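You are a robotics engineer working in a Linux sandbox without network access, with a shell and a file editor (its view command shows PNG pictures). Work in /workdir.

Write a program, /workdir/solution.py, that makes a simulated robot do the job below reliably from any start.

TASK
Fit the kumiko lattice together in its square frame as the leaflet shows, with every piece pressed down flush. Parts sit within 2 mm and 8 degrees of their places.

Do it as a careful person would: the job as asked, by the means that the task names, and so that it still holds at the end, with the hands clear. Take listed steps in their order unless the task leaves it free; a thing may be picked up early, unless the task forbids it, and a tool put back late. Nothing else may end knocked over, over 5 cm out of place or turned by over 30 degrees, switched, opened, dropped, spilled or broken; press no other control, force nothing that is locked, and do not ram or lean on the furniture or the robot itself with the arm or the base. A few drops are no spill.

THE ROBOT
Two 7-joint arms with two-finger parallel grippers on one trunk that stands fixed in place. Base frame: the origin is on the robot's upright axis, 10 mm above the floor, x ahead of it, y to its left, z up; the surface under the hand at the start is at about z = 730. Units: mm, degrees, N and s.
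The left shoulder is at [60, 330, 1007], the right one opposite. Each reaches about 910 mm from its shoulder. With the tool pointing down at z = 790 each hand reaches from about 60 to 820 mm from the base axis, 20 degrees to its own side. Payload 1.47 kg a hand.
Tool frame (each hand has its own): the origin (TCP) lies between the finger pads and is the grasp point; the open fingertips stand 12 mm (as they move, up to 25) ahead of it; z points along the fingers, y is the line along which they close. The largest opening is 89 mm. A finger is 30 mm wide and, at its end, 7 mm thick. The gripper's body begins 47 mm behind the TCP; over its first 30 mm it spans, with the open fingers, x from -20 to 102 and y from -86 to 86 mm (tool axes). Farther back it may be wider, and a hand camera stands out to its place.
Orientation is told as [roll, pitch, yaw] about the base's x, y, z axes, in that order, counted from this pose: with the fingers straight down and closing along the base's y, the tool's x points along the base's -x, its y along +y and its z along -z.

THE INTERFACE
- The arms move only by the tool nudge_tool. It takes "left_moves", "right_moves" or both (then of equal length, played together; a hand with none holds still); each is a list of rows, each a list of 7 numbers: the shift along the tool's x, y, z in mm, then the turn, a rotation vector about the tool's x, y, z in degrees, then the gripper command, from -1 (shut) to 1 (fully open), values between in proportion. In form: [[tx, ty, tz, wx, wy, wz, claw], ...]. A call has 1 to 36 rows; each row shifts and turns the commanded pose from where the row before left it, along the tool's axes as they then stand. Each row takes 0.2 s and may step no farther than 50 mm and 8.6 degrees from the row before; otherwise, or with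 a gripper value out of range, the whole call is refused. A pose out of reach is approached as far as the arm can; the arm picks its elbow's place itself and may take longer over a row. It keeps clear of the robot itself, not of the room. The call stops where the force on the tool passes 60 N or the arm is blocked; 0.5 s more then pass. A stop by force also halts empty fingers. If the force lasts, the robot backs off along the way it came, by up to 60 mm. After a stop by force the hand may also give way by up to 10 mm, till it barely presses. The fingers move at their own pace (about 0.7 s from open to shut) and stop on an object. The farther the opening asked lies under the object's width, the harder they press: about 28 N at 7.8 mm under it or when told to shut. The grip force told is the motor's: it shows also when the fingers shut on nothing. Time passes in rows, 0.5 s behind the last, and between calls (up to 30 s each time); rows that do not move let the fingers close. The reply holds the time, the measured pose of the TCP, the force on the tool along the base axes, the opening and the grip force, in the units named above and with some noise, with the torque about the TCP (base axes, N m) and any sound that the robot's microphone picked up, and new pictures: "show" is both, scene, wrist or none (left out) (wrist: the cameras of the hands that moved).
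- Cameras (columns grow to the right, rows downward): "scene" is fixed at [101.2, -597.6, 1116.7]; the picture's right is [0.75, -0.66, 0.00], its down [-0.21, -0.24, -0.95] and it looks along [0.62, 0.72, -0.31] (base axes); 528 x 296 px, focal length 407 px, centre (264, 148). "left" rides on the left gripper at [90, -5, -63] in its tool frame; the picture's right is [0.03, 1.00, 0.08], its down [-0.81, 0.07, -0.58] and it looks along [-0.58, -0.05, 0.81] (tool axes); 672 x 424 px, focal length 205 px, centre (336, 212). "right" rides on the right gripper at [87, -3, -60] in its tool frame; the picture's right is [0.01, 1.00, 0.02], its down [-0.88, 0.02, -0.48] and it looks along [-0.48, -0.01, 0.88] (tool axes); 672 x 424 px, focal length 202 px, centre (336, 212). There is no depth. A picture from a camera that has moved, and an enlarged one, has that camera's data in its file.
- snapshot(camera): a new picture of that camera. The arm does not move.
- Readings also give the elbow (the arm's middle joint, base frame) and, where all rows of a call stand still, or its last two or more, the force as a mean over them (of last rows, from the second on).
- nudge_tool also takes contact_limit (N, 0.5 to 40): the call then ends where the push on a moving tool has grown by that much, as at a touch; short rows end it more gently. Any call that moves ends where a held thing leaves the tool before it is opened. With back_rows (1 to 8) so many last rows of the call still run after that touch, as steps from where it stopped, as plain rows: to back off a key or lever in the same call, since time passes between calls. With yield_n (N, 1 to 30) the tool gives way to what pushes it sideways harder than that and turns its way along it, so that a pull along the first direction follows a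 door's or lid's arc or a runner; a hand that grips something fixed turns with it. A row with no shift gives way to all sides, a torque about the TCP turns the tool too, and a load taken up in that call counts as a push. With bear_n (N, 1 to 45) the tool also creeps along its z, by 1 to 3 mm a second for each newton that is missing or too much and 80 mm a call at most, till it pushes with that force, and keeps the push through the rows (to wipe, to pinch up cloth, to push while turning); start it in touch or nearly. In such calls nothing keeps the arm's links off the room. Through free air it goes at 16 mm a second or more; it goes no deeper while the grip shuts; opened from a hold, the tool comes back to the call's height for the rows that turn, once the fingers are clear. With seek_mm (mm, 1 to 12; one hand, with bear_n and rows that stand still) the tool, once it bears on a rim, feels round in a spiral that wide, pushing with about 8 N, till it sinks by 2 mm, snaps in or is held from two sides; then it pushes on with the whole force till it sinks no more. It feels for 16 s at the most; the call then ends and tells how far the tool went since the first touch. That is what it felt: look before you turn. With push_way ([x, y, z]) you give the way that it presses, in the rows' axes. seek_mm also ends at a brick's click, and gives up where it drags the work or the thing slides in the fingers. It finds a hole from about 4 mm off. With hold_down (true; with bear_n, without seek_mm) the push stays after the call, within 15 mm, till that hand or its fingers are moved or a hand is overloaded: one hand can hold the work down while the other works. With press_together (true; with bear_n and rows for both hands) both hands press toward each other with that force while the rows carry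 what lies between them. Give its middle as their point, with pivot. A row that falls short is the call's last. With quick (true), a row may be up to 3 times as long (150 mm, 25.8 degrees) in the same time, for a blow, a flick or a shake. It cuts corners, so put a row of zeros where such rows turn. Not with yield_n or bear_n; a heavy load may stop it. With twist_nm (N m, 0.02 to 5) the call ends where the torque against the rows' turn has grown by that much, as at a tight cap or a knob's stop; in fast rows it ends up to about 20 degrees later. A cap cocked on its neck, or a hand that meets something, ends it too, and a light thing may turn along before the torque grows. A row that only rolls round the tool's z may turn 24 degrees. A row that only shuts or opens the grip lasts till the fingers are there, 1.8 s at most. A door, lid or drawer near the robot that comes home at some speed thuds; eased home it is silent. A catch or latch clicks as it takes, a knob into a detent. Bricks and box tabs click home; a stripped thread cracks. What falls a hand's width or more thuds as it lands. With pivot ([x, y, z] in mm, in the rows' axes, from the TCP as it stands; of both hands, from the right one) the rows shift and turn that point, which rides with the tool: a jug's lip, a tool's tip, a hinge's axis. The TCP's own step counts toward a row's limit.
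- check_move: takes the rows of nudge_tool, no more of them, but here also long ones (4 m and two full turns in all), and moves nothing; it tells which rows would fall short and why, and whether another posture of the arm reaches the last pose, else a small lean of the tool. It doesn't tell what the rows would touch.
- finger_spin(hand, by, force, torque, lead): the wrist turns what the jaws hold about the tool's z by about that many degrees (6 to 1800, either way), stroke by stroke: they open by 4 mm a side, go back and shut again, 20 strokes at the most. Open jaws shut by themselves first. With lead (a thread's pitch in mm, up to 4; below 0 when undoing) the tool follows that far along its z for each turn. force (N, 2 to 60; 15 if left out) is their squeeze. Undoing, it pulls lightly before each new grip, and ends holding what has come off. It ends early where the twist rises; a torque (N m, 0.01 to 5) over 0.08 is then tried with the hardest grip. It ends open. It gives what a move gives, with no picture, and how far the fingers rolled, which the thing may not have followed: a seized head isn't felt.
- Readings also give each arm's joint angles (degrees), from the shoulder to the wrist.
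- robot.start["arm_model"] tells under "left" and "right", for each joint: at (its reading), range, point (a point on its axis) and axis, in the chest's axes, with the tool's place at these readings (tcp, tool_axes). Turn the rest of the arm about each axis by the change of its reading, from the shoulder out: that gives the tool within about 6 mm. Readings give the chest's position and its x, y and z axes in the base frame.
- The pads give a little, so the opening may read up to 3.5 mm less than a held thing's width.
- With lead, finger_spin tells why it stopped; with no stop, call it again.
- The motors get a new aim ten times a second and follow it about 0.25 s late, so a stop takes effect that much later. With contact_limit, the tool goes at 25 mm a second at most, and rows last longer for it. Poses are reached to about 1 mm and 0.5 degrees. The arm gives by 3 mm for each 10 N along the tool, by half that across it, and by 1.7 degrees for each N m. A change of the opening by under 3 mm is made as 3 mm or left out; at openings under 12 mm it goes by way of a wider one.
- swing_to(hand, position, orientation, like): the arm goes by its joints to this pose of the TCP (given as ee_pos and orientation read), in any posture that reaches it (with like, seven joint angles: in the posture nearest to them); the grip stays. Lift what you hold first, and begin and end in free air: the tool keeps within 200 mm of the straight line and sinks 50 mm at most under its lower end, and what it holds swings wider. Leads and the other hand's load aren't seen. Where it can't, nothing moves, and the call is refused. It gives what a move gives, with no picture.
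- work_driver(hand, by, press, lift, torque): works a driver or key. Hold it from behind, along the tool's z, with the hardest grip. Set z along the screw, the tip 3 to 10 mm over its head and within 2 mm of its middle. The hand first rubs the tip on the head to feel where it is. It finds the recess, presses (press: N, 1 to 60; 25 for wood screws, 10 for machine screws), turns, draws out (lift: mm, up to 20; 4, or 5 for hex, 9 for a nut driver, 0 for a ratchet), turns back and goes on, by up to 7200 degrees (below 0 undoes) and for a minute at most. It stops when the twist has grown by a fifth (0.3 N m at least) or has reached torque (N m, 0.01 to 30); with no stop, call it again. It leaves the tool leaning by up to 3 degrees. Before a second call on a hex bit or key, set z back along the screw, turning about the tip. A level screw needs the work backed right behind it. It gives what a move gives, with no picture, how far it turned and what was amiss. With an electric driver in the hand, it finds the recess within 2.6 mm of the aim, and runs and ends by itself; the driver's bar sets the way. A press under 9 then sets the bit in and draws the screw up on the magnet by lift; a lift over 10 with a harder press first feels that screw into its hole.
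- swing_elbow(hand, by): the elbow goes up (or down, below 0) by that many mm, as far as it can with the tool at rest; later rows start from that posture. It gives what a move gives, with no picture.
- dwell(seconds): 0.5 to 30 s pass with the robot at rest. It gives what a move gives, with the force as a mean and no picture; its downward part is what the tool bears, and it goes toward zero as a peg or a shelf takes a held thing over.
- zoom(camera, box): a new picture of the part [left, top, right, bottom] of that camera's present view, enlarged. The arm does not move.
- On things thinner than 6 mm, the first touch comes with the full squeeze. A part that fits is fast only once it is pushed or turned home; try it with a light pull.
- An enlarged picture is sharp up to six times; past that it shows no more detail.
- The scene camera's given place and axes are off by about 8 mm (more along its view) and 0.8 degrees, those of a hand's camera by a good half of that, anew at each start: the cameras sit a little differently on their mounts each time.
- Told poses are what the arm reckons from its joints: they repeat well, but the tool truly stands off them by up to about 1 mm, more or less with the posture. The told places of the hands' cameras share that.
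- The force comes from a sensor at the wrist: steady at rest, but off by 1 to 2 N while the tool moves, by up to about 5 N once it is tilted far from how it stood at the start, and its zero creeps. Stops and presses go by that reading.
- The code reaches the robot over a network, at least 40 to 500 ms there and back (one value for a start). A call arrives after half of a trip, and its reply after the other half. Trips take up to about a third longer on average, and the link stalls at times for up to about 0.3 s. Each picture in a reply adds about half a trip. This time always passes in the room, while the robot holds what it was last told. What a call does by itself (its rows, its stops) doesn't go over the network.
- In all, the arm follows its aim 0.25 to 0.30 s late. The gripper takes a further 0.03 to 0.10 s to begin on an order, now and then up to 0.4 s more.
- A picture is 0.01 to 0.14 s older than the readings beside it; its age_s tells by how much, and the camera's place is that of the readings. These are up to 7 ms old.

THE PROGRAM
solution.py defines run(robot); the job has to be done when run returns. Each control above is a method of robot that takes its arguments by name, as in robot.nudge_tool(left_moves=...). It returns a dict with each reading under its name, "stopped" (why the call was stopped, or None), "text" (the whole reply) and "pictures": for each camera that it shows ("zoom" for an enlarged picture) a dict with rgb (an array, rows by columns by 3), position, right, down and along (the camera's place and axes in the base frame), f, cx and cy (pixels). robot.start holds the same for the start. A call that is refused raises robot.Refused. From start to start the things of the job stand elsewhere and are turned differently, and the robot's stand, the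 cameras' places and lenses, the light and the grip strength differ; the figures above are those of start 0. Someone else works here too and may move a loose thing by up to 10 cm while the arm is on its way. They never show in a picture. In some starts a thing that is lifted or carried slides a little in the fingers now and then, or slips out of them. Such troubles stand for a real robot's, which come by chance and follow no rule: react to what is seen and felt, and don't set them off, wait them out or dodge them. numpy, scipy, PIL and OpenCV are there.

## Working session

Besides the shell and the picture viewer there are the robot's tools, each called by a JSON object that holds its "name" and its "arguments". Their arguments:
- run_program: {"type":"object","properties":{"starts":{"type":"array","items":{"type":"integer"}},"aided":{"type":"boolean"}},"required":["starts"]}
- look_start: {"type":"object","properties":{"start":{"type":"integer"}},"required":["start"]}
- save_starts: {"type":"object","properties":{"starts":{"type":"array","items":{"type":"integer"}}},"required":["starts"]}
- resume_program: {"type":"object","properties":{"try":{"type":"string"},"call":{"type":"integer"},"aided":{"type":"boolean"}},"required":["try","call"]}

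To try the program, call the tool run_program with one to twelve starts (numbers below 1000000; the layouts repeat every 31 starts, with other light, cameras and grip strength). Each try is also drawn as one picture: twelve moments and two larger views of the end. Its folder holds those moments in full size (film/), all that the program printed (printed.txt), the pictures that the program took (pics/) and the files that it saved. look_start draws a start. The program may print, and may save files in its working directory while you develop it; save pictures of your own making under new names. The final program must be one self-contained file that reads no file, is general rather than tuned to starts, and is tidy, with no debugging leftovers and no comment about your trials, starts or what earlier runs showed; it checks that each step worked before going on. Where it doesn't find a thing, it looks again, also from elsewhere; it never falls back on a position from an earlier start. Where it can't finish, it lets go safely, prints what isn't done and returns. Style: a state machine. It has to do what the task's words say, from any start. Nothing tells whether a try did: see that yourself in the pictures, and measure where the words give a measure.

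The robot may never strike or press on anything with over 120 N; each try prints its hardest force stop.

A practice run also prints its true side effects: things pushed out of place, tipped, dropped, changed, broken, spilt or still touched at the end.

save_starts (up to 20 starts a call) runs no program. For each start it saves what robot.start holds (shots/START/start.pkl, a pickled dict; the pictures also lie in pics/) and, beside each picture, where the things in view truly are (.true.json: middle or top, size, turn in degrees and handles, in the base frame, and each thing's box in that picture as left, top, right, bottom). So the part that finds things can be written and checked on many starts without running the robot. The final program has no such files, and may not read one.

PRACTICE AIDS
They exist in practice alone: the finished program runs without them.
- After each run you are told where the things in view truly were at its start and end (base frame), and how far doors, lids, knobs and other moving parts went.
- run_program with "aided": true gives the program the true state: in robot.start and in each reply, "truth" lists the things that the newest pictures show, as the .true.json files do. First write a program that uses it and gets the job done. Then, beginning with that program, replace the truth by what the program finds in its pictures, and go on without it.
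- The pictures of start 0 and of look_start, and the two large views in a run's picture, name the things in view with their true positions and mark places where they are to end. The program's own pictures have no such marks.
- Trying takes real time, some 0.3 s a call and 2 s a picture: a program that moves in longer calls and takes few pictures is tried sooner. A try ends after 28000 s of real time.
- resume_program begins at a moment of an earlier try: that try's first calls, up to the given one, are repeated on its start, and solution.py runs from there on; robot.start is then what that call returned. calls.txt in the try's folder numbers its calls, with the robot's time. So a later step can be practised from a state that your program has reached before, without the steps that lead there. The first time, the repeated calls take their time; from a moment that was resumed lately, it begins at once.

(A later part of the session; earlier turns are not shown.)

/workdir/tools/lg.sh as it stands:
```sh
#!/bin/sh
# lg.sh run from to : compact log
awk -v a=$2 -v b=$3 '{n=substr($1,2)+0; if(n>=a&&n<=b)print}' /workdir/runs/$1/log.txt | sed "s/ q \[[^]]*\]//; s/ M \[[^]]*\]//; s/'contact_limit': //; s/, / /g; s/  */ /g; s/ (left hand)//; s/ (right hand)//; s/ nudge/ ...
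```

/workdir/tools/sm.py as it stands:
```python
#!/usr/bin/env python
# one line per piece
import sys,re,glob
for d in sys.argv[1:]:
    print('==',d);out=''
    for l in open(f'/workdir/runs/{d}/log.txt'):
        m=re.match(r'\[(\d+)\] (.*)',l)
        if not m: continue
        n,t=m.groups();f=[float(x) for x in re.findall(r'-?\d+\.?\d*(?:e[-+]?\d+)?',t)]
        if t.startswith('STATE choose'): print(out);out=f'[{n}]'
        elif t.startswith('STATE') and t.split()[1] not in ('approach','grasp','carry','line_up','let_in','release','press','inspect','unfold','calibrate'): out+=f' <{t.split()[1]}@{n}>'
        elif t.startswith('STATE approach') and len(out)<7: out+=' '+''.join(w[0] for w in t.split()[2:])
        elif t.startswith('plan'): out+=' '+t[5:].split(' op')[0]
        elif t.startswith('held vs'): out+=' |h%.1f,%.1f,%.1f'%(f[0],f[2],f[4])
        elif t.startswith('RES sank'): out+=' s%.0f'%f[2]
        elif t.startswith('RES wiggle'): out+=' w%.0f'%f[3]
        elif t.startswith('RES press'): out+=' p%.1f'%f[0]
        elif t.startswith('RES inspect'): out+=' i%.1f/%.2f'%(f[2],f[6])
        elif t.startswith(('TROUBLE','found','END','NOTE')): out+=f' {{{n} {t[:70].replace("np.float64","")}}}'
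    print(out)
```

{"name": "run_program", "arguments": {"starts": [155,156,157,158,159,160,161,162,163,164,165,166]}}

```text
start 155: the program ran to its end; ended at 166 s after 70 calls; force stops 0; side effects: none; picture: runs/014_start155/film.png
truly, at the start (base frame, mm): lattice frame middle [692.0, 75.0, 755.0], turned -90.0 degrees; long bar middle [692.0, 228.0, 749.0], turned 0.0 degrees; long bar middle [702.0, 269.0, 749.0], turned 1.0 degrees; long bar middle [676.0, 298.0, 749.0], turned 6.0 degrees; long bar middle [678.0, 347.0, 749.0], turned 1.0 degrees; cross piece middle [724.0, -92.0, 749.0], turned 3.0 degrees; cross piece middle [747.0, -116.0, 749.0], turned 0.0 degrees; cross piece middle [794.0, -248.0, 749.0], turned -179.0 degrees; cross piece middle [741.0, -202.0, 749.0], turned 40.0 degrees; cross piece middle [640.0, -71.0, 749.0], turned 3.0 degrees; cross piece middle [626.0, -115.0, 749.0], turned 1.0 degrees; cross piece middle [642.0, -142.0, 749.0], turned 4.0 degrees; cross piece middle [629.0, -196.0, 749.0], turned 169.0 degrees; green diamond middle [546.0, 455.0, 745.0], turned 50.0 degrees; green diamond middle [641.0, 412.0, 749.0], turned -115.0 degrees; green diamond middle [730.0, 405.0, 749.0], turned -17.0 degrees
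truly, at the end (base frame, mm): lattice frame middle [692.0, 75.0, 755.0], turned -90.0 degrees; long bar middle [692.0, 228.0, 749.0], turned 0.0 degrees; long bar middle [720.0, 71.0, 775.0], turned 89.0 degrees; long bar middle [676.0, 298.0, 749.0], turned 6.0 degrees; long bar middle [678.0, 347.0, 749.0], turned 1.0 degrees; cross piece middle [724.0, -92.0, 749.0], turned 3.0 degrees; cross piece middle [747.0, -116.0, 749.0], turned 0.0 degrees; cross piece middle [794.0, -248.0, 749.0], turned -179.0 degrees; cross piece middle [741.0, -202.0, 749.0], turned 40.0 degrees; cross piece middle [640.0, -71.0, 749.0], turned 3.0 degrees; cross piece middle [626.0, -115.0, 749.0], turned 1.0 degrees; cross piece middle [642.0, -142.0, 749.0], turned 4.0 degrees; cross piece middle [629.0, -196.0, 749.0], turned 169.0 degrees; green diamond middle [546.0, 455.0, 745.0], turned 50.0 degrees; green diamond middle [641.0, 412.0, 749.0], turned -115.0 degrees; green diamond middle [730.0, 405.0, 749.0], turned -17.0 degrees
trouble frame lost far long bar

start 156: the program ran to its end; ended at 863 s after 453 calls; force stops 0; side effects: none; picture: runs/014_start156/film.png
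truly, at the start (base frame, mm): lattice frame middle [662.0, -1.0, 758.0], turned -98.0 degrees; long bar middle [654.0, 164.0, 753.0], turned 4.0 degrees; long bar middle [640.0, 196.0, 753.0], turned 1.0 degrees; long bar middle [678.0, 223.0, 753.0], turned 179.0 degrees; long bar middle [655.0, 265.0, 753.0], turned 176.0 degrees; cross piece middle [713.0, -152.0, 753.0], turned 162.0 degrees; cross piece middle [761.0, -185.0, 753.0], turned -173.0 degrees; cross piece middle [724.0, -232.0, 753.0], turned 161.0 degrees; cross piece middle [705.0, -305.0, 753.0], turned 83.0 degrees; cross piece middle [580.0, -148.0, 753.0], turned -4.0 degrees; cross piece middle [605.0, -190.0, 753.0], turned -8.0 degrees; cross piece middle [583.0, -215.0, 753.0], turned 5.0 degrees; cross piece middle [580.0, -281.0, 753.0], turned -7.0 degrees; green diamond middle [462.0, 152.0, 749.0], turned -88.0 degrees; green diamond middle [617.0, 359.0, 753.0], turned -157.0 degrees; green diamond middle [711.0, 334.0, 753.0], turned 100.0 degrees
truly, at the end (base frame, mm): lattice frame middle [663.0, -1.0, 758.0], turned -98.0 degrees; long bar middle [698.0, -6.0, 764.0], turned -98.0 degrees; long bar middle [628.0, 3.0, 764.0], turned -98.0 degrees; long bar middle [658.0, -36.0, 764.0], turned 172.0 degrees; long bar middle [667.0, 33.0, 764.0], turned 172.0 degrees; cross piece middle [603.0, 77.0, 764.0], turned 127.0 degrees; cross piece middle [584.0, -61.0, 764.0], turned -143.0 degrees; cross piece middle [741.0, 59.0, 764.0], turned -142.0 degrees; cross piece middle [723.0, -79.0, 764.0], turned -52.0 degrees; cross piece middle [741.0, 59.0, 764.0], turned -53.0 degrees; cross piece middle [584.0, -60.0, 764.0], turned -52.0 degrees; cross piece middle [603.0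, 77.0, 764.0], turned 38.0 degrees; cross piece middle [723.0, -79.0, 764.0], turned 37.0 degrees; green diamond middle [732.0, -11.0, 764.0], turned -98.0 degrees; green diamond middle [593.0, 8.0, 764.0], turned -97.0 degrees; green diamond middle [672.0, 68.0, 764.0], turned 173.0 degrees
done

start 157: the program ran to its end; ended at 889 s after 452 calls; force stops 0; side effects: none; picture: runs/014_start157/film.png
truly, at the start (base frame, mm): lattice frame middle [606.0, -27.0, 760.0], turned -93.0 degrees; long bar middle [657.0, 126.0, 755.0], turned 3.0 degrees; long bar middle [611.0, 165.0, 755.0], turned -1.0 degrees; long bar middle [607.0, 201.0, 755.0], turned 7.0 degrees; long bar middle [623.0, 241.0, 755.0], turned 0.0 degrees; cross piece middle [654.0, -167.0, 755.0], turned -166.0 degrees; cross piece middle [662.0, -207.0, 755.0], turned -9.0 degrees; cross piece middle [746.0, -233.0, 755.0], turned -128.0 degrees; cross piece middle [730.0, -312.0, 755.0], turned -113.0 degrees; cross piece middle [558.0, -165.0, 755.0], turned -151.0 degrees; cross piece middle [564.0, -201.0, 755.0], turned 0.0 degrees; cross piece middle [542.0, -249.0, 755.0], turned -132.0 degrees; cross piece middle [551.0, -293.0, 755.0], turned -128.0 degrees; green diamond middle [467.0, 252.0, 755.0], turned 58.0 degrees; green diamond middle [571.0, 295.0, 755.0], turned -144.0 degrees; green diamond middle [681.0, 289.0, 755.0], turned 122.0 degrees
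truly, at the end (base frame, mm): lattice frame middle [607.0, -27.0, 760.0], turned -93.0 degrees; long bar middle [639.0, -28.0, 765.0], turned 87.0 degrees; long bar middle [576.0, -25.0, 765.0], turned -93.0 degrees; long bar middle [609.0, 4.0, 765.0], turned -3.0 degrees; long bar middle [606.0, -58.0, 765.0], turned -3.0 degrees; cross piece middle [548.0, 38.0, 765.0], turned 133.0 degrees; cross piece middle [672.0, 32.0, 765.0], turned 42.0 degrees; cross piece middle [542.0, -86.0, 765.0], turned -137.0 degrees; cross piece middle [667.0, -92.0, 765.0], turned -48.0 degrees; cross piece middle [542.0, -86.0, 765.0], turned 132.0 degrees; cross piece middle [548.0, 38.0, 765.0], turned 42.0 degrees; cross piece middle [667.0, -92.0, 765.0], turned -138.0 degrees; cross piece middle [672.0, 32.0, 765.0], turned -47.0 degrees; green diamond middle [545.0, -24.0, 765.0], turned 177.0 degrees; green diamond middle [669.0, -29.0, 765.0], turned 177.0 degrees; green diamond middle [610.0, 36.0, 765.0], turned 178.0 degrees
done

start 158: the program ran to its end; ended at 878 s after 456 calls; force stops 0; side effects: none; picture: runs/014_start158/film.png
truly, at the start (base frame, mm): lattice frame middle [641.0, -27.0, 770.0], turned -90.0 degrees; long bar middle [697.0, 123.0, 765.0], turned 9.0 degrees; long bar middle [686.0, 180.0, 765.0], turned 5.0 degrees; long bar middle [666.0, 193.0, 765.0], turned -171.0 degrees; long bar middle [673.0, 254.0, 765.0], turned -172.0 degrees; cross piece middle [756.0, -162.0, 765.0], turned 16.0 degrees; cross piece middle [772.0, -208.0, 765.0], turned 60.0 degrees; cross piece middle [842.0, -370.0, 764.0], turned -71.0 degrees; cross piece middle [752.0, -397.0, 757.0], turned -171.0 degrees; cross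 piece middle [646.0, -175.0, 765.0], turned -164.0 degrees; cross piece middle [665.0, -206.0, 765.0], turned -166.0 degrees; cross piece middle [641.0, -261.0, 765.0], turned -158.0 degrees; cross piece middle [641.0, -291.0, 765.0], turned -169.0 degrees; green diamond middle [425.0, 308.0, 757.0], turned 166.0 degrees; green diamond middle [607.0, 319.0, 765.0], turned -15.0 degrees; green diamond middle [738.0, -323.0, 765.0], turned -149.0 degrees
truly, at the end (base frame, mm): lattice frame middle [641.0, -27.0, 770.0], turned -89.0 degrees; long bar middle [672.0, -26.0, 775.0], turned -89.0 degrees; long bar middle [610.0, -27.0, 775.0], turned 90.0 degrees; long bar middle [641.0, 4.0, 775.0], turned -179.0 degrees; long bar middle [641.0, -58.0, 775.0], turned -180.0 degrees; cross piece middle [578.0, 35.0, 775.0], turned -44.0 degrees; cross piece middle [704.0, -88.0, 775.0], turned -44.0 degrees; cross piece middle [579.0, -89.0, 775.0], turned 45.0 degrees; cross piece middle [703.0, 36.0, 775.0], turned -135.0 degrees; cross piece middle [703.0, 36.0, 775.0], turned 136.0 degrees; cross piece middle [704.0, -88.0, 775.0], turned -135.0 degrees; cross piece middle [578.0, 35.0, 775.0], turned -134.0 degrees; cross piece middle [579.0, -89.0, 775.0], turned 136.0 degrees; green diamond middle [640.0, 36.0, 775.0], turned -89.0 degrees; green diamond middle [579.0, -27.0, 775.0], turned 91.0 degrees; green diamond middle [703.0, -26.0, 775.0], turned -89.0 degrees
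done

start 159: the program ran to its end; ended at 877 s after 459 calls; force stops 0; side effects: none; picture: runs/014_start159/film.png
truly, at the start (base frame, mm): lattice frame middle [644.0, -77.0, 768.0], turned -91.0 degrees; long bar middle [650.0, 67.0, 762.0], turned 2.0 degrees; long bar middle [634.0, 125.0, 762.0], turned -1.0 degrees; long bar middle [648.0, 156.0, 762.0], turned -177.0 degrees; long bar middle [662.0, 183.0, 762.0], turned -177.0 degrees; cross piece middle [695.0, -249.0, 762.0], turned -18.0 degrees; cross piece middle [690.0, -279.0, 762.0], turned -15.0 degrees; cross piece middle [742.0, -399.0, 762.0], turned 99.0 degrees; cross piece middle [684.0, -344.0, 762.0], turned -124.0 degrees; cross piece middle [571.0, -233.0, 762.0], turned 163.0 degrees; cross piece middle [557.0, -255.0, 762.0], turned 163.0 degrees; cross piece middle [592.0, -307.0, 762.0], turned 174.0 degrees; cross piece middle [572.0, -334.0, 762.0], turned 171.0 degrees; green diamond middle [431.0, 222.0, 754.0], turned -89.0 degrees; green diamond middle [589.0, 240.0, 762.0], turned 57.0 degrees; green diamond middle [673.0, 220.0, 762.0], turned -97.0 degrees
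truly, at the end (base frame, mm): lattice frame middle [645.0, -77.0, 768.0], turned -91.0 degrees; long bar middle [609.0, -76.0, 774.0], turned 89.0 degrees; long bar middle [680.0, -77.0, 774.0], turned 89.0 degrees; long bar middle [645.0, -41.0, 774.0], turned 179.0 degrees; long bar middle [645.0, -112.0, 774.0], turned 179.0 degrees; cross piece middle [575.0, -5.0, 774.0], turned -45.0 degrees; cross piece middle [573.0, -146.0, 774.0], turned 44.0 degrees; cross piece middle [715.0, -148.0, 774.0], turned -45.0 degrees; cross piece middle [717.0, -7.0, 774.0], turned -136.0 degrees; cross piece middle [573.0, -146.0, 774.0], turned 134.0 degrees; cross piece middle [575.0, -5.0, 774.0], turned -136.0 degrees; cross piece middle [717.0, -7.0, 774.0], turned 134.0 degrees; cross piece middle [715.0, -148.0, 774.0], turned -136.0 degrees; green diamond middle [716.0, -77.0, 774.0], turned -1.0 degrees; green diamond middle [574.0, -76.0, 774.0], turned 89.0 degrees; green diamond middle [645.0, -6.0, 774.0], turned -91.0 degrees
done

start 160: the program ran to its end; ended at 235 s after 98 calls; force stops 0; side effects: none; picture: runs/014_start160/film.png
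truly, at the start (base frame, mm): lattice frame middle [670.0, -8.0, 758.0], turned -89.0 degrees; long bar middle [670.0, 134.0, 752.0], turned -1.0 degrees; long bar middle [677.0, 174.0, 752.0], turned 3.0 degrees; long bar middle [719.0, 197.0, 752.0], turned -175.0 degrees; long bar middle [690.0, 255.0, 752.0], turned -179.0 degrees; cross piece middle [720.0, -166.0, 752.0], turned -11.0 degrees; cross piece middle [717.0, -247.0, 752.0], turned -2.0 degrees; cross piece middle [772.0, -276.0, 752.0], turned -178.0 degrees; cross piece middle [799.0, -301.0, 752.0], turned 176.0 degrees; cross piece middle [609.0, -161.0, 752.0], turned 171.0 degrees; cross piece middle [599.0, -201.0, 752.0], turned 158.0 degrees; cross piece middle [621.0, -242.0, 752.0], turned 170.0 degrees; cross piece middle [587.0, -283.0, 752.0], turned -179.0 degrees; green diamond middle [546.0, 309.0, 751.0], turned 170.0 degrees; green diamond middle [663.0, -393.0, 752.0], turned -157.0 degrees; green diamond middle [755.0, 319.0, 752.0], turned -59.0 degrees
truly, at the end (base frame, mm): lattice frame middle [670.0, -8.0, 758.0], turned -89.0 degrees; long bar middle [702.0, -7.0, 763.0], turned -89.0 degrees; long bar middle [677.0, 174.0, 752.0], turned 3.0 degrees; long bar middle [719.0, 197.0, 752.0], turned -175.0 degrees; long bar middle [690.0, 255.0, 752.0], turned -179.0 degrees; cross piece middle [720.0, -166.0, 752.0], turned -11.0 degrees; cross piece middle [717.0, -247.0, 752.0], turned -2.0 degrees; cross piece middle [772.0, -277.0, 752.0], turned -178.0 degrees; cross piece middle [799.0, -301.0, 752.0], turned 176.0 degrees; cross piece middle [609.0, -161.0, 752.0], turned 171.0 degrees; cross piece middle [599.0, -201.0, 752.0], turned 158.0 degrees; cross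 piece middle [621.0, -242.0, 752.0], turned 170.0 degrees; cross piece middle [587.0, -283.0, 752.0], turned -179.0 degrees; green diamond middle [546.0, 309.0, 751.0], turned 170.0 degrees; green diamond middle [663.0, -393.0, 752.0], turned -157.0 degrees; green diamond middle [755.0, 319.0, 752.0], turned -59.0 degrees
trouble gave up approaching near long bar

start 161: the program ran to its end; ended at 854 s after 401 calls; force stops 0; side effects: none; picture: runs/014_start161/film.png
truly, at the start (base frame, mm): lattice frame middle [661.0, -1.0, 771.0], turned -91.0 degrees; long bar middle [686.0, 144.0, 765.0], turned -1.0 degrees; long bar middle [605.0, 197.0, 765.0], turned 6.0 degrees; long bar middle [680.0, 216.0, 765.0], turned -175.0 degrees; long bar middle [702.0, 262.0, 765.0], turned -173.0 degrees; cross piece middle [734.0, -167.0, 765.0], turned -19.0 degrees; cross piece middle [732.0, -213.0, 765.0], turned 13.0 degrees; cross piece middle [739.0, -260.0, 765.0], turned -145.0 degrees; cross piece middle [764.0, -315.0, 765.0], turned 17.0 degrees; cross piece middle [638.0, -150.0, 765.0], turned 170.0 degrees; cross piece middle [630.0, -198.0, 765.0], turned 177.0 degrees; cross piece middle [630.0, -252.0, 765.0], turned 169.0 degrees; cross piece middle [611.0, -293.0, 765.0], turned 162.0 degrees; green diamond middle [506.0, 30.0, 763.0], turned 83.0 degrees; green diamond middle [612.0, 319.0, 765.0], turned 146.0 degrees; green diamond middle [745.0, 307.0, 765.0], turned -174.0 degrees
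truly, at the end (base frame, mm): lattice frame middle [662.0, -1.0, 771.0], turned -91.0 degrees; long bar middle [626.0, 0.0, 777.0], turned -91.0 degrees; long bar middle [697.0, -1.0, 777.0], turned -91.0 degrees; long bar middle [662.0, 35.0, 777.0], turned 179.0 degrees; long bar middle [661.0, -36.0, 777.0], turned 179.0 degrees; cross piece middle [590.0, -70.0, 777.0], turned 43.0 degrees; cross piece middle [731.0, -73.0, 777.0], turned -46.0 degrees; cross piece middle [734.0, 69.0, 777.0], turned -136.0 degrees; cross piece middle [592.0, 71.0, 777.0], turned -46.0 degrees; cross piece middle [590.0, -70.0, 777.0], turned 135.0 degrees; cross piece middle [734.0, 69.0, 777.0], turned 134.0 degrees; cross piece middle [731.0, -73.0, 777.0], turned -136.0 degrees; cross piece middle [592.0, 71.0, 777.0], turned -136.0 degrees; green diamond middle [506.0, 31.0, 763.0], turned 83.0 degrees; green diamond middle [732.0, -2.0, 777.0], turned 90.0 degrees; green diamond middle [590.0, 0.0, 777.0], turned 179.0 degrees
trouble stopped in row 2 (left hand): the held thing left the tool; the comman near diamond

start 162: the program ran to its end; ended at 359 s after 127 calls; force stops 0; side effects: none; picture: runs/014_start162/film.png
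truly, at the start (base frame, mm): lattice frame middle [683.0, 106.0, 760.0], turned -82.0 degrees; long bar middle [655.0, 246.0, 754.0], turned 8.0 degrees; long bar middle [668.0, 295.0, 754.0], turned 7.0 degrees; long bar middle [661.0, 322.0, 754.0], turned 4.0 degrees; long bar middle [644.0, 353.0, 754.0], turned 6.0 degrees; cross piece middle [759.0, -34.0, 754.0], turned 18.0 degrees; cross piece middle [744.0, -85.0, 754.0], turned 22.0 degrees; cross piece middle [743.0, -117.0, 754.0], turned 32.0 degrees; cross piece middle [767.0, -185.0, 754.0], turned 31.0 degrees; cross piece middle [607.0, -54.0, 754.0], turned -177.0 degrees; cross piece middle [645.0, -89.0, 754.0], turned -3.0 degrees; cross piece middle [630.0, -132.0, 754.0], turned 9.0 degrees; cross piece middle [653.0, -159.0, 754.0], turned -165.0 degrees; green diamond middle [492.0, 151.0, 752.0], turned 78.0 degrees; green diamond middle [659.0, -212.0, 754.0], turned 12.0 degrees; green diamond middle [678.0, 421.0, 754.0], turned -81.0 degrees
truly, at the end (base frame, mm): lattice frame middle [684.0, 104.0, 760.0], turned -82.0 degrees; long bar middle [649.0, 99.0, 766.0], turned -82.0 degrees; long bar middle [719.0, 110.0, 766.0], turned -82.0 degrees; long bar middle [661.0, 320.0, 754.0], turned 4.0 degrees; long bar middle [645.0, 351.0, 754.0], turned 6.0 degrees; cross piece middle [760.0, -35.0, 754.0], turned 18.0 degrees; cross piece middle [745.0, -87.0, 754.0], turned 22.0 degrees; cross piece middle [744.0, -118.0, 754.0], turned 32.0 degrees; cross piece middle [768.0, -187.0, 754.0], turned 31.0 degrees; cross piece middle [608.0, -55.0, 754.0], turned -177.0 degrees; cross piece middle [645.0, -91.0, 754.0], turned -3.0 degrees; cross piece middle [631.0, -133.0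, 754.0], turned 9.0 degrees; cross piece middle [654.0, -161.0, 754.0], turned -165.0 degrees; green diamond middle [492.0, 149.0, 752.0], turned 77.0 degrees; green diamond middle [660.0, -214.0, 754.0], turned 12.0 degrees; green diamond middle [679.0, 420.0, 754.0], turned -81.0 degrees
trouble gave up lining up near long bar

start 163: the program ran to its end; ended at 808 s after 393 calls; force stops 0; side effects: none; picture: runs/014_start163/film.png
truly, at the start (base frame, mm): lattice frame middle [675.0, -13.0, 756.0], turned -98.0 degrees; long bar middle [667.0, 131.0, 751.0], turned 171.0 degrees; long bar middle [675.0, 172.0, 751.0], turned -1.0 degrees; long bar middle [681.0, 206.0, 751.0], turned 0.0 degrees; long bar middle [645.0, 254.0, 751.0], turned 170.0 degrees; cross piece middle [700.0, -179.0, 751.0], turned 141.0 degrees; cross piece middle [724.0, -238.0, 751.0], turned -19.0 degrees; cross piece middle [750.0, -345.0, 751.0], turned -63.0 degrees; cross piece middle [598.0, -342.0, 751.0], turned 42.0 degrees; cross piece middle [610.0, -153.0, 751.0], turned 169.0 degrees; cross piece middle [591.0, -227.0, 751.0], turned 168.0 degrees; cross piece middle [582.0, -249.0, 751.0], turned -7.0 degrees; cross piece middle [610.0, -304.0, 751.0], turned -152.0 degrees; green diamond middle [517.0, 343.0, 751.0], turned -114.0 degrees; green diamond middle [612.0, 317.0, 751.0], turned 142.0 degrees; green diamond middle [690.0, 316.0, 751.0], turned -46.0 degrees
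truly, at the end (base frame, mm): lattice frame middle [676.0, -13.0, 756.0], turned -98.0 degrees; long bar middle [706.0, -17.0, 761.0], turned 82.0 degrees; long bar middle [645.0, -9.0, 761.0], turned 82.0 degrees; long bar middle [680.0, 18.0, 761.0], turned -8.0 degrees; long bar middle [672.0, -44.0, 761.0], turned 172.0 degrees; cross piece middle [746.0, 40.0, 761.0], turned -142.0 degrees; cross piece middle [729.0, -83.0, 761.0], turned -53.0 degrees; cross piece middle [623.0, 57.0, 761.0], turned -52.0 degrees; cross piece middle [606.0, -66.0, 761.0], turned 37.0 degrees; cross piece middle [746.0, 40.0, 761.0], turned 127.0 degrees; cross piece middle [623.0, 57.0, 761.0], turned -143.0 degrees; cross piece middle [606.0, -66.0, 761.0], turned 128.0 degrees; cross piece middle [729.0, -83.0, 761.0], turned -142.0 degrees; green diamond middle [518.0, 343.0, 751.0], turned -114.0 degrees; green diamond middle [612.0, 317.0, 751.0], turned 142.0 degrees; green diamond middle [737.0, -22.0, 761.0], turned -98.0 degrees
trouble gave up approaching near diamond

start 164: the program ran to its end; ended at 980 s after 458 calls; force stops 0; side effects: none; picture: runs/014_start164/film.png
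truly, at the start (base frame, mm): lattice frame middle [682.0, -31.0, 766.0], turned -88.0 degrees; long bar middle [679.0, 113.0, 760.0], turned 5.0 degrees; long bar middle [665.0, 158.0, 760.0], turned 1.0 degrees; long bar middle [684.0, 190.0, 760.0], turned -169.0 degrees; long bar middle [652.0, 225.0, 760.0], turned -169.0 degrees; cross piece middle [733.0, -172.0, 760.0], turned -177.0 degrees; cross piece middle [729.0, -241.0, 760.0], turned 60.0 degrees; cross piece middle [648.0, -381.0, 760.0], turned 5.0 degrees; cross piece middle [806.0, -308.0, 760.0], turned -39.0 degrees; cross piece middle [623.0, -172.0, 760.0], turned -174.0 degrees; cross piece middle [627.0, -230.0, 760.0], turned -177.0 degrees; cross piece middle [640.0, -260.0, 760.0], turned -176.0 degrees; cross piece middle [634.0, -288.0, 760.0], turned -179.0 degrees; green diamond middle [464.0, 59.0, 752.0], turned 33.0 degrees; green diamond middle [773.0, -358.0, 760.0], turned 69.0 degrees; green diamond middle [714.0, 278.0, 760.0], turned -7.0 degrees
truly, at the end (base frame, mm): lattice frame middle [683.0, -31.0, 766.0], turned -88.0 degrees; long bar middle [718.0, -30.0, 772.0], turned 92.0 degrees; long bar middle [648.0, -33.0, 772.0], turned 92.0 degrees; long bar middle [684.0, -66.0, 772.0], turned -178.0 degrees; long bar middle [681.0, 3.0, 772.0], turned -178.0 degrees; cross piece middle [611.0, 36.0, 772.0], turned 136.0 degrees; cross piece middle [755.0, -98.0, 772.0], turned -43.0 degrees; cross piece middle [750.0, 40.0, 772.0], turned 47.0 degrees; cross piece middle [616.0, -103.0, 772.0], turned 47.0 degrees; cross piece middle [616.0, -103.0, 772.0], turned 137.0 degrees; cross piece middle [750.0, 40.0, 772.0], turned 137.0 degrees; cross piece middle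 [755.0, -98.0, 772.0], turned -133.0 degrees; cross piece middle [611.0, 36.0, 772.0], turned -132.0 degrees; green diamond middle [752.0, -29.0, 772.0], turned 2.0 degrees; green diamond middle [679.0, 38.0, 772.0], turned 91.0 degrees; green diamond middle [613.0, -34.0, 772.0], turned 92.0 degrees
done

start 165: the program ran to its end; ended at 609 s after 317 calls; force stops 0; side effects: none; picture: runs/014_start165/film.png
truly, at the start (base frame, mm): lattice frame middle [715.0, -76.0, 754.0], turned -97.0 degrees; long bar middle [741.0, 73.0, 748.0], turned -7.0 degrees; long bar middle [750.0, 123.0, 748.0], turned -5.0 degrees; long bar middle [757.0, 139.0, 748.0], turned 172.0 degrees; long bar middle [746.0, 204.0, 748.0], turned 179.0 degrees; cross piece middle [759.0, -240.0, 748.0], turned -14.0 degrees; cross piece middle [735.0, -282.0, 748.0], turned -9.0 degrees; cross piece middle [718.0, -304.0, 748.0], turned -15.0 degrees; cross piece middle [749.0, -397.0, 748.0], turned -33.0 degrees; cross piece middle [658.0, -204.0, 748.0], turned 179.0 degrees; cross piece middle [624.0, -271.0, 748.0], turned 165.0 degrees; cross piece middle [606.0, -291.0, 748.0], turned 162.0 degrees; cross piece middle [617.0, -359.0, 748.0], turned -173.0 degrees; green diamond middle [447.0, -16.0, 740.0], turned -162.0 degrees; green diamond middle [713.0, 307.0, 745.0], turned -145.0 degrees; green diamond middle [774.0, 253.0, 748.0], turned -37.0 degrees
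truly, at the end (base frame, mm): lattice frame middle [715.0, -76.0, 754.0], turned -97.0 degrees; long bar middle [751.0, -80.0, 760.0], turned 83.0 degrees; long bar middle [680.0, -72.0, 760.0], turned -97.0 degrees; long bar middle [711.0, -111.0, 760.0], turned 173.0 degrees; long bar middle [720.0, -41.0, 760.0], turned 173.0 degrees; cross piece middle [778.0, -156.0, 760.0], turned -52.0 degrees; cross piece middle [653.0, 4.0, 760.0], turned -52.0 degrees; cross piece middle [636.0, -140.0, 760.0], turned 38.0 degrees; cross piece middle [795.0, -13.0, 760.0], turned 38.0 degrees; cross piece middle [658.0, -204.0, 748.0], turned 179.0 degrees; cross piece middle [796.0, -13.0, 760.0], turned 129.0 degrees; cross piece middle [653.0, 4.0, 760.0], turned -142.0 degrees; cross piece middle [778.0, -156.0, 760.0], turned -142.0 degrees; green diamond middle [447.0, -16.0, 740.0], turned -162.0 degrees; green diamond middle [713.0, 307.0, 745.0], turned -144.0 degrees; green diamond middle [898.0, 208.0, 748.0], turned -95.0 degrees
trouble no plan near right upper cross piece

start 166: the program ran to its end; ended at 493 s after 239 calls; force stops 0; side effects: none; picture: runs/014_start166/film.png
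truly, at the start (base frame, mm): lattice frame middle [701.0, 70.0, 753.0], turned -91.0 degrees; long bar middle [682.0, 216.0, 748.0], turned 5.0 degrees; long bar middle [710.0, 280.0, 748.0], turned -3.0 degrees; long bar middle [707.0, 305.0, 748.0], turned -1.0 degrees; long bar middle [691.0, 359.0, 748.0], turned -7.0 degrees; cross piece middle [737.0, -69.0, 748.0], turned -11.0 degrees; cross piece middle [746.0, -125.0, 748.0], turned -12.0 degrees; cross piece middle [602.0, -262.0, 748.0], turned 19.0 degrees; cross piece middle [720.0, -202.0, 748.0], turned 26.0 degrees; cross piece middle [634.0, -93.0, 748.0], turned 12.0 degrees; cross piece middle [636.0, -124.0, 748.0], turned -159.0 degrees; cross piece middle [635.0, -163.0, 748.0], turned -146.0 degrees; cross piece middle [618.0, -207.0, 748.0], turned -133.0 degrees; green diamond middle [552.0, 312.0, 748.0], turned -75.0 degrees; green diamond middle [656.0, 416.0, 748.0], turned -146.0 degrees; green diamond middle [755.0, 411.0, 748.0], turned -108.0 degrees
truly, at the end (base frame, mm): lattice frame middle [701.0, 70.0, 753.0], turned -91.0 degrees; long bar middle [734.0, 69.0, 759.0], turned 89.0 degrees; long bar middle [668.0, 71.0, 759.0], turned 88.0 degrees; long bar middle [702.0, 103.0, 759.0], turned -1.0 degrees; long bar middle [700.0, 37.0, 759.0], turned -1.0 degrees; cross piece middle [765.0, 2.0, 759.0], turned -46.0 degrees; cross piece middle [768.0, 134.0, 759.0], turned 44.0 degrees; cross piece middle [602.0, -262.0, 748.0], turned 19.0 degrees; cross piece middle [720.0, -202.0, 748.0], turned 26.0 degrees; cross piece middle [634.0, -93.0, 748.0], turned 12.0 degrees; cross piece middle [637.0, -124.0, 748.0], turned -159.0 degrees; cross piece middle [636.0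, -163.0, 748.0], turned -148.0 degrees; cross piece middle [610.0, -194.0, 743.0], turned -157.0 degrees; green diamond middle [552.0, 312.0, 748.0], turned -75.0 degrees; green diamond middle [656.0, 416.0, 748.0], turned -146.0 degrees; green diamond middle [755.0, 411.0, 748.0], turned -108.0 degrees
trouble gave up approaching near left lower cross piece
```

```bash
cd /workdir && tools/sm.py 014_start155 014_start160 014_start162 014_start166 | cut -c1-330; tools/sm.py 014_start161 | tail -2| cut -c1-330;  tools/sm.py 014_start163 | tail -2| cut -c1-330; tools/sm.py 014_start165 | tail -4| cut -c1-330; grep -h "END" runs/014_*/log.txt | tr '\n' ' '
```

```text
== 014_start155
 <survey@22> {39 found 17 [('d', 0, (0.37)), ('b', 0, (0.36)), ('b'}
[39] flb L l0 d16 m15 c2.9 {50 TROUBLE frame lost} {70 found 17 [('b', 180, (0.34)), ('b', 0, (0.33)), ('} {70 END real 488}
== 014_start160
 <survey@24> {41 found 17 [('c', 0, (0.58)), ('c', 180, (0.58)), ('}
[41] flb L l0 d14 m-59 c2.5 |h-1.2,-0.4,-0.2 s-0 p-0.8 p-0.5 i0.6/0.85
[68] nlb L l0 d9 m10 c5.4 L l43 d11 m-81 c5.6 L l0 d9 m5 c5.3 L l43 d11 m-81 c5.6 L l0 d9 m0 c5.6 {78 TROUBLE gave up approaching} {98 found 16 [('c', 0, (0.6)), ('c', 180, (0.58)), ('c} {98 END real 546}
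== 014_start162
 <survey@23> {40 found 17 [('c', 180, (0.57)), ('d', 0, (0.55)), ('}
[40] flb L l0 d16 m-79 c2.8 |h-0.1,0.0,0.1 s1 p0.3 p0.5 i0.8/0.79
[67] nlb L l0 d9 m0 r20 c8.3 |h0.1,0.1,-0.1 s20 w19 w20 w19 |h-4.2,-5.8,0.4 s12 w13 w13 w14 |h-4.2,-5.6,0.3 s13 w14 w14 w14 |h-3.8,-5.2,0.1 s14 w15 w15 w15 |h-3.6,-4.8,-0.1 s15 w16 w15 w14 {107 TROUBLE gave up lining up} {127 found 16 [('d', 0, (0.55)), ('d', 0, (0.54)), ('b'} {127 END real 857}
== 014_start166
 <survey@22> {39 found 17 [('d', 0, (0.61)), ('c', 180, (0.59)), ('}
[39] flb L l0 d15 m47 c2.7 |h0.1,0.2,-0.2 s1 p0.6 p0.6 i0.6/0.76
[66] nlb L l0 d5 m0 c4.8 |h0.1,-0.6,0.1 s17 w1 p0.7 p0.6 i1.3/0.84
[94] llb L l0 d15 m0 c1.6 |h-0.2,-0.4,-0.1 s1 p0.1 p0.2 i1.3/0.87
[119] rlb L l8 d15 m3 c2.1 |h-0.3,0.7,-0.2 s0 p-0.2 p0.3 i1.1/0.88
[144] fllcp L l36 d15 m-5 c3.8 |h-0.1,0.2,0.1 s1 p0.3 p0.5 i0.9/0.70
[169] frlcp L l29 d15 m4 c4.8 |h0.2,-0.2,-0.2 s0 p0.2 p0.2 i-0.1/0.81
[194] nllcp L l15 d15 m-3 r20 c6.6 L l15 d15 m-3 r19 c6.6 L l15 d15 m-3 r20 c6.6 L l15 d15 m-3 r19 c6.6 L l15 d15 m-3 r20 c6.6 {219 TROUBLE gave up approaching} {239 found 11 [('c', 90, (0.61)), ('c', 180, (0.59)), (} {239 END real 877}
[338] fd L l29 d16 m1 c3.9 |h0.0,-0.4,-0.6 s14 p0.2 i-0.2/0.88
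[361] nd L l0 d13 m0 c3.4 |h-0.5,-0.1,-0.1 s15 p0.7 {381 TROUBLE stopped in row 2 (left hand): the held thing left the tool; th} {401 found 3 [('d', 0, (0.77)), ('r', 0, (0.71)), ('d',} {401 END real 1387}
[339] fd L l29 d13 m3 c4.1 |h-0.2,0.1,0.1 s15 w11 p0.9 i-0.4/0.90
[363] nd L l0 d10 m0 c3.1 L l0 d10 m0 c3.1 L l0 d10 m0 c3.1 L l0 d10 m0 c3.1 L l0 d10 m0 c3.1 {373 TROUBLE gave up approaching} {393 found 4 [('r', 0, (0.76)), ('d', 0, (0.75)), ('d',} {393 END real 1400}
[249] flucp L l43 d16 m15 c7.1 |h0.4,0.1,0.1 s7 p-0.6 i0.2/0.73
[272] frucp R l22 d16 m-12 c3.5 |h-1.1,-0.0,0.1 s11 p-0.4 i-0.3/0.83
[295] nlucp R l0 d13 m0 c3.3 |h0.8,-0.9,-0.1 s13 p0.2 i-0.1/0.86
[317] {317 TROUBLE no plan} {317 END real 1048}
[70] END real 488 [453] END real 1478 [452] END real 1523 [456] END real 1565 [459] END real 1474 [98] END real 546 [401] END real 1387 [127] END real 857 [393] END real 1400 [458] END real 1630 [317] END real 1048 [239] END real 877 
```

```bash
cd /workdir && tools/lg.sh 014_start155 1 24 | grep "fit\|cal"; tools/lg.sh 014_start160 68 73| grep -v STATE; tools/lg.sh 014_start161 371 381| grep -v STATE | sed 's/{.*}/B/'; tools/lg.sh 014_start163 363 366| grep -v STATE;  tools/lg.sh 014_start166 194 201| grep -v STATE; tools/lg.sh 014_start162 69 80| grep -v STATE | sed 's/{.*}/B/'
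```

```text
[2] STATE calibrate None
[5] fit sight frame 1 moved [-0.25 0.23 3.18 0.21 -0.2 -0.25] sup 0.55 n 448
[7] fit sight frame 1 moved [ 4.15 2. 10.14 0.35 -0.45 -0.19] sup 0.60 n 270
[9] fit sight frame 1 moved [ 1.36 -4.54 9.16 -0.45 -0.28 2.59] sup 0.33 n 305
[11] fit sight frame 1 moved [ 1.25 -3.02 11.13 0.6 0.05 -0.34] sup 0.57 n 349
[13] fit sight frame 1 moved [ 0.63 0.93 5.55 0.1 -0.33 -0.08] sup 0.56 n 383
[16] fit sight frame 1 moved [ 2.87 3.38 7.7 -0.52 0.15 2.53] sup 0.63 n 349
[18] fit sight frame 1 moved [ 2.44 -0.26 9.13 -0.3 -0.59 -0.23] sup 0.61 n 256
[20] fit sight frame 1 moved [ 1.57 1.69 10.04 -0.21 0.41 -0.33] sup 0.64 n 375
[22] fit sight frame 1 moved [-0.22 0.82 10.73 -0.36 0.05 2.43] sup 0.61 n 366
[22] cal 250.23732080749573 [693.99 78.78 766.88 0. 0. -0.6 ] [3.19 3.57 9.49 2.32 2.21 2.04 3.31 5.32 5.15]
[68] fit fit_lattice frame 1 moved [ 0.32 0.13 -0.02 0.01 0.01 0. ] sup 0.65 n 318
[68] fit inspect bar 1 moved [-0.19 -0.16 0.6 0.03 -0.07 0.02] sup 0.85 n 100
[68] RES inspect [-0.19 -0.16 0.6 0.03 -0.07 0.02] 0.85 100
[68] plan L l0 d9 m10 c5.4 op 14.6 at [677.2 173.8 752.8 -0. -0. 2.6]
[69] . l 13 t 181.5 [687.1 172.8 804.8] [0.1 0.0 -177.4] F [0.0 0.3 0.3] op 14.8 g 0.1 
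[70] fit refit bar 1 moved [-0.09 0.14 0.13 -0.04 -0. 0.02] sup 0.75 n 76
[70] fit refit bar 1 moved [-0.36 0.38 -0.25 0. 0.01 0.03] sup 0.81 n 116
[70] share 0.9900990099009901
[70] plan L l43 d11 m-81 c5.6 op 17.4 at [676.8 174.2 752.6 -0. 0. 2.6]
[71] . l 12 t 186.2 [589.3 169.8 807.6] [0.2 43.2 -177.2] F [-0.1 -0.5 -0.3] op 17.6 g 0.0 
[72] fit refit bar 1 moved [0.3 0.16 0.01 0.04 0. 0.04] sup 0.45 n 130
[72] fit refit bar 1 moved [ 0.35 -0.28 0.47 -0.12 -0.01 0.03] sup 0.86 n 118
[72] share 0.9900990099009901
[72] plan L l0 d9 m5 c5.3 op 14.6 at [677.2 173.9 753. -0.2 -0. 2.6]
[73] . l 12 t 191.1 [682.1 172.6 803.8] [-0.1 -0.1 -177.5] F [0.0 0.2 0.2] op 14.8 g 0.0 
[372] fit fit_lattice frame 14 moved [ 0.01 -0.73 -0.09 0.02 0.01 0.02] sup 0.71 n 808
[372] fit line_up diamond 1 moved [-0.01 -0.05 0.26 -0.01 -0.11 -0.09] sup 0.68 n 238
[372] fit line_up diamond 1 moved [ 0.02 -0.03 0.3 0.01 -0.13 -0.09] sup 0.68 n 238
[372] held vs plan [-0.46 -0.5 -0.11 -0.01 -0.11 -0.09] off [-0.28 0.75 24.15 0.04 -0.33 -0.3 ]
[373] . l 4 t 802.7 [591.5 0.1 815.6] [0.1 0.1 -135.9] F [0.1 -0.9 0.0] op 54.7 g 21.9 
[374] . l 6 B t 805.0 [591.8 0.2 809.5] [-0.4 -0.3 -135.9] F [0.3 -0.5 1.0] op 54.7 g 21.5 S 6: TOUCH; 
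[374] RES sank to [ 0.72 -0.23 14.96 0.04 0.38 0.2 ] 13.43852422498038 15.738524224980381
[375] . l 2 t 806.5 [591.8 0.2 809.6] [-0.4 -0.3 -135.8] F [0.3 -0.8 0.5] op 58.8 g 0.0 
[376] . l 4 t 808.1 [591.4 0.0 826.8] [-0.4 -0.3 -135.8] F [0.7 -0.6 0.0] op 58.8 g 0.0 
[377] . l 2 t 809.6 [591.4 0.0 826.6] [-0.4 -0.3 -135.8] F [0.5 -0.6 0.0] op 42.0 g 0.0 
[378] . l 6 t 811.7 [590.5 0.3 829.9] [0.1 0.2 -135.8] F [0.3 -0.3 -0.4] op 42.0 g 0.1 
[379] . l 9 B t 814.5 [590.7 0.6 810.6] [0.1 0.1 -135.8] F [0.1 -0.5 0.7] op 42.0 g 0.1 S 9: TOUCH; 
[380] . l 6 B t 816.5 [591.6 -0.5 810.4] [0.1 0.2 -135.9] F [-1.8 1.6 10.1] o
[380] RES press 0.7 [-1.8 1.6 10.1]
[381] . l 2 t 817.5 [589.2 0.7 817.4] [0.0 -0.4 -135.9] F [-0.1 -0.4 -0.1] op 42.0 g 0.0 S 2: the held thing left the tool; 
[381] TROUBLE stopped in row 2: the held thing left the tool; the commanded pose is now the measured one
[363] fit fit_lattice frame 13 moved [-0.1 0.02 0.14 0.04 -0. 0.1 ] sup 0.61 n 367
[363] fit inspect diamond 1 moved [ 0.3 -0.55 -0.4 0.19 0.22 -0.21] sup 0.90 n 72
[363] RES inspect [ 0.3 -0.55 -0.4 0.19 0.22 -0.21] 0.90 72
[363] plan L l0 d10 m0 c3.1 op 56.7 at [517.3 343.2 750.3 -0. 0. 65.2]
[364] . l 16 t 755.5 [517.0 343.3 802.4] [-0.1 0.0 -159.6] F [0.5 0.0 0.0] op 56.8 g 0.1 
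[365] fit refit diamond 1 moved [ 0.03 -0.39 -0.09 -0.25 0.19 0.4 ] sup 0.72 n 138
[365] share 0.9896907216494846
[365] plan L l0 d10 m0 c3.1 op 56.7 at [517.7 343.1 750.2 -0.3 0. 65.6]
[366] . l 18 t 760.6 [517.0 342.7 798.4] [0.2 0.0 110.6] F [0.2 0.5 0.1] op 56.8 g 0.0 
[194] fit fit_lattice frame 6 moved [-0.11 -0.05 0.64 0.01 0. 0.07] sup 0.75 n 196
[194] fit inspect cross 1 moved [ 0.13 -0.57 -0.08 0.29 -0.07 0.18] sup 0.81 n 52
[194] RES inspect [ 0.13 -0.57 -0.08 0.29 -0.07 0.18] 0.81 52
[194] plan L l15 d15 m-3 r20 c6.6 op 18.5 at [ 601.9 -261.8 747. -0. -0. 19. ]
[195] . l 15 t 417.7 [594.1 -259.6 799.8] [20.7 14.4 -155.6] F [-0.5 -0.3 -0.8] op 18.9 g 0.1 
[196] fit refit cross 1 moved [ 0.37 -0.11 0.01 -0.04 0.04 0.23] sup 0.74 n 63
[196] share 0.975
[197] . l 2 t 419.8 [595.1 -258.8 797.2] [20.6 13.7 -155.6] F [-0.5 -0.4 -0.7] op 18.9 g 0.2 
[198] . l 4 t 421.4 [594.0 -259.1 785.6] [20.9 14.0 -155.6] F [-0.6 -0.3 -0.8] op 18.9 g 0.1 
[199] . l 9 {3.0} t 424.1 [595.1 -258.4 770.7] [20.6 14.4 -155.2] F [-0.6 -0.1 -0.2] op 18.9 g 0.5 S 9: TOUCH; 
[199] plan L l15 d15 m-3 r19 c6.6 op 18.5 at [ 602.3 -261.8 747. -0. 0. 19.3]
[200] . l 6 t 426.1 [594.9 -259.0 801.1] [20.4 14.0 -155.4] F [-0.5 -0.2 -1.0] op 18.9 g 0.2 
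[201] fit refit cross 1 moved [-0.26 -0.04 0.1 -0.03 0.03 -0.01] sup 0.73 n 62
[201] share 0.975609756097561
[69] fit refit bar 1 moved [ 0.76 -0.78 0.3 0.03 0. -0.11] sup 0.69 n 137
[69] share 0.5962753371280782
[70] . l 2 t 182.6 [654.6 254.9 801.6] [20.0 0.0 -172.2] F [-0.3 0.0 0.4] op 18.7 g 0.1 
[71] . l 4 t 184.1 [653.8 256.4 789.9] [20.0 0.0 -172.2] F [-0.1 -0.2 0.5] op 18.7 g 0.0 
[72] . l 5 B t 185.9 [654.0 256.7 782.0] [20.0 0.0 -172.7] F [-0.2 0.0 0.6] op 18.7 g 0.0 
[73] . l 2 t 187.2 [653.9 256.5 782.0] [20.1 0.0 -172.7] F [0.5 -0.3 1.7] op 10.8 g 27.6 
[74] . l 3 t 188.6 [653.2 256.3 789.2] [20.0 0.0 -172.7] F [-0.2 0.0 0.1] op 10.8 g 28.4 
[75] . l 20 t 193.3 [648.6 102.6 830.8] [-0.1 0.0 97.7] F [-0.2 0.1 0.0] op 10.8 g 27.4 
[76] . l 3 B t 194.7 [648.0 102.9 819.3] [-0.1 0.0 97.8] F [-0.2 0.2 0.0] op 10.8 g 27.4 
[78] fit fit_lattice frame 2 moved [ 0.17 0.53 -0.22 0.16 -0.11 -0. ] sup 0.64 n 547
[78] fit line_up bar 1 moved [ 0.14 -1.11 0.71 -0.02 -0.1 -0.32] sup 0.34 n 150
[78] fit line_up bar 1 moved [ 3.73 -0.58 4.69 -0.06 -1.45 -0.11] sup 0.36 n 146
[78] held vs plan [ 0.15 -1.11 0.07 -0.02 -0.1 -0.32] off [ 0.38 -0.77 24.6 -0.02 -0.26 -0.28]
[79] . l 4 t 197.0 [648.1 102.8 816.3] [0.1 -0.7 98.3] F [-0.2 0.0 0.0] op 10.8 g 27.8 
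[80] . l 15 B t 198.4 [648.5 103.1 814.4] [0.2 -0.6 98.2] F [-0.4 0.0 0.8] op 10.8 g 27.4 S 3: TOUCH; 
[80] RES sank to [-0.03 -0.41 19.7 -0.33 0.34 0.12] 0.0 3.0
```

```bash
cd /workdir && for s in 156 157 158 159 161 163 164 165; do tools/sm.py 014_start$s; done > /tmp/s.txt; grep -c "|h" /tmp/s.txt; grep -E "^==|\|h.*\|h|,-([2-9]|1\.[6-9])[0-9.]*,| w[-0-9]+ w|p[2-9]| p1\.[2-9]|i-?[2-9]|i1\.[6-9]|/0\.[0-6]|<survey@[0-9]{3}|c[0-9.]+ [LR] " /tmp/s.txt | cut -c1-200; echo; grep -E "\] (.d|r) " /tmp/s.txt | cut -c1-80 | awk '{printf "%s;  ", $0; if(NR%2==0)print ""}'
```

```text
123
== 014_start156
[93] llb L l0 d16 m0 c1.6 |h0.4,-0.9,-0.2 s17 w1 p0.3 p0.3 i1.7/0.81
[119] rlb L l0 d16 m-8 c1.7 |h0.1,-0.1,-0.3 s19 w1 p0.3 p0.3 i1.6/0.85
[270] frucp R l15 d16 m-11 c3.4 |h-0.0,-0.1,-0.1 s16 w10 p-0.2 i1.5/0.67
[294] nlucp R l29 d16 m-14 c4.0 |h0.1,0.4,-0.0 s10 p0.2 i1.0/0.69
== 014_start157
== 014_start158
[272] frucp R l15 d14 m-3 c3.1 |h-0.2,0.2,-0.1 s14 w11 p0.2 i1.4/0.67
[432] r L l0 d11 m0 c4.2 |h-0.5,0.5,0.2 s12 p-0.3 i-0.9/0.65
== 014_start159
[67] nlb L l0 d16 m10 c3.2 L l0 d16 m50 c3.4 |h0.5,0.2,0.1 s18 w0 p-0.4 p0.0 i0.5/0.77
[97] llb L l0 d5 m-8 c5.2 |h0.4,6.0,-0.4 s15 w6 w6 w6 |h-0.0,2.2,0.9 s3 p-0.3 p-0.7 i1.4/0.84
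== 014_start161
[195] nllcp R l8 d16 m-2 c2.0 |h0.3,0.4,-0.3 s18 w1 p-0.1 p-0.3 i2.1/0.76
[314] nrucp R l10 d16 m12 c3.9 |h2.4,1.4,-1.4 s19 w20 w14 p0.2 i0.9/0.83
== 014_start163
[272] frucp R l15 d13 m-3 c3.1 |h0.2,-2.2,-0.3 s9 p0.1 i-0.4/0.89
[294] nlucp R l0 d5 m0 c5.3 |h-2.6,-1.9,1.1 s13 w3 p-0.2 i0.8/0.85
[363] nd L l0 d10 m0 c3.1 L l0 d10 m0 c3.1 L l0 d10 m0 c3.1 L l0 d10 m0 c3.1 L l0 d10 m0 c3.1 {373 TROUBLE gave up approaching} {393 found 4 [('r', 0, (0.76)), ('d', 0, (0.75)), ('d',} {393 END real 1
== 014_start164
[97] llb L l0 d15 m-8 c1.8 |h0.5,-3.2,1.7 s14 w-2 p-1.0 p-0.8 i0.8/0.90
[122] rlb L l0 d15 m-63 c2.2 |h0.5,-2.4,0.9 s16 w1 p-0.8 p-1.1 i0.3/0.90
[249] flucp L l43 d15 m14 c5.0 L l29 d15 m-14 c5.0 |h-0.1,0.0,0.0 s7 p-0.9 i0.1/0.86
== 014_start165
[122] rlb L l8 d16 m-80 c2.6 |h0.6,-0.3,-0.1 s17 w1 p-1.1 p-1.0 i1.6/0.83
[174] frlcp R l22 d16 m0 c3.3 |h-0.5,0.2,-0.1 s1 p-0.1 p0.0 i-0.0/0.65

[339] fd R l29 d16 m1 c3.9 |h0.0,0.8,0.1 s13 p-0.4 i-0.2/0.80;  [361] nd L l0 d13 m0 c3.1 |h0.5,-0.5,0.1 s14 p0.3 i-0.2/0.82;  
[384] ld L l0 d13 m0 c3.3 |h-0.5,-0.7,0.1 s14 p0.9 i-0.1/0.82;  [406] rd L l29 d16 m1 c3.9 |h0.0,0.7,-0.4 s16 w9 p0.7 i-0.2/0.88;  
[429] r R l0 d13 m0 c4.2 |h-0.6,-0.1,-0.3 s14 p0.5 i-1.2/0.73;  [338] fd L l8 d11 m0 c3.6 |h-0.5,-0.1,0.1 s15 w11 p-0.2 i0.1/0.85;  
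[362] nd L l0 d11 m0 c3.0 |h-0.2,0.3,0.0 s12 p-0.4 i-0.1/0.80;  [384] ld L l0 d11 m0 c3.2 |h0.5,-0.8,0.2 s12 p-0.2 i0.1/0.78;  
[406] rd L l0 d11 m0 c3.6 |h-0.2,0.2,-0.2 s11 p-0.2 i0.1/0.80;  [428] r R l0 d11 m0 c4.0 |h0.0,0.1,-0.2 s11 p-0.8 i-0.7/0.74;  
[341] fd R l8 d11 m0 c3.7 |h0.0,0.3,0.0 s11 p-0.1 i0.1/0.80;  [363] nd L l0 d11 m0 c3.1 |h0.6,-0.2,-0.1 s12 p-0.1 i-0.1/0.82;  
[386] ld L l0 d11 m0 c3.1 |h-0.1,0.6,-0.0 s15 w12 p-0.0 i-0.2/0.83;  [409] rd L l29 d14 m3 c4.2 |h0.9,1.2,-0.6 s14 w10 p-0.1 i-0.0/0.88;  
[432] r L l0 d11 m0 c4.2 |h-0.5,0.5,0.2 s12 p-0.3 i-0.9/0.65;  [345] fd R l0 d13 m0 c3.7 |h0.5,-0.0,0.1 s13 p-0.4 i0.2/0.77;  
[367] nd L l0 d13 m0 c3.2 |h0.4,-0.2,0.1 s14 p0.1 i0.2/0.79;  [390] ld L l0 d13 m0 c3.3 |h0.5,-0.4,0.0 s17 w13 p0.1 i-0.6/0.78;  
[413] rd L l29 d16 m1 c4.0 |h-0.1,0.6,0.2 s13 p-0.7 i-0.1/0.85;  [435] r R l0 d13 m0 c3.7 |h0.0,-1.5,0.1 s14 p-0.2 i-0.8/0.70;  
[338] fd L l29 d16 m1 c3.9 |h0.0,-0.4,-0.6 s14 p0.2 i-0.2/0.88;  [361] nd L l0 d13 m0 c3.4 |h-0.5,-0.1,-0.1 s15 p0.7 {381 TROUBLE stopped in row ;  
[339] fd L l29 d13 m3 c4.1 |h-0.2,0.1,0.1 s15 w11 p0.9 i-0.4/0.90;  [363] nd L l0 d10 m0 c3.1 L l0 d10 m0 c3.1 L l0 d10 m0 c3.1 L l0 d10 m0 c3.1 L l;  
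[342] fd R l29 d15 m1 c3.9 |h0.5,-0.6,-0.2 s17 w7 p0.7 i0.2/0.83;  [365] nd L l0 d12 m0 c3.3 |h0.2,0.0,-0.0 s17 w13 p-0.4 i-0.1/0.80;  
[389] ld R l29 d15 m1 c3.9 |h-0.3,0.1,-0.2 s13 p0.1 i-0.1/0.83;  [412] rd L l29 d15 m1 c4.0 |h-0.3,1.0,-0.3 s13 p-0.9 i-0.4/0.86;  
[435] r L l0 d12 m0 c4.5 |h-0.7,-0.2,-0.1 s14 p-1.1 i-1.2/0.70;  
```

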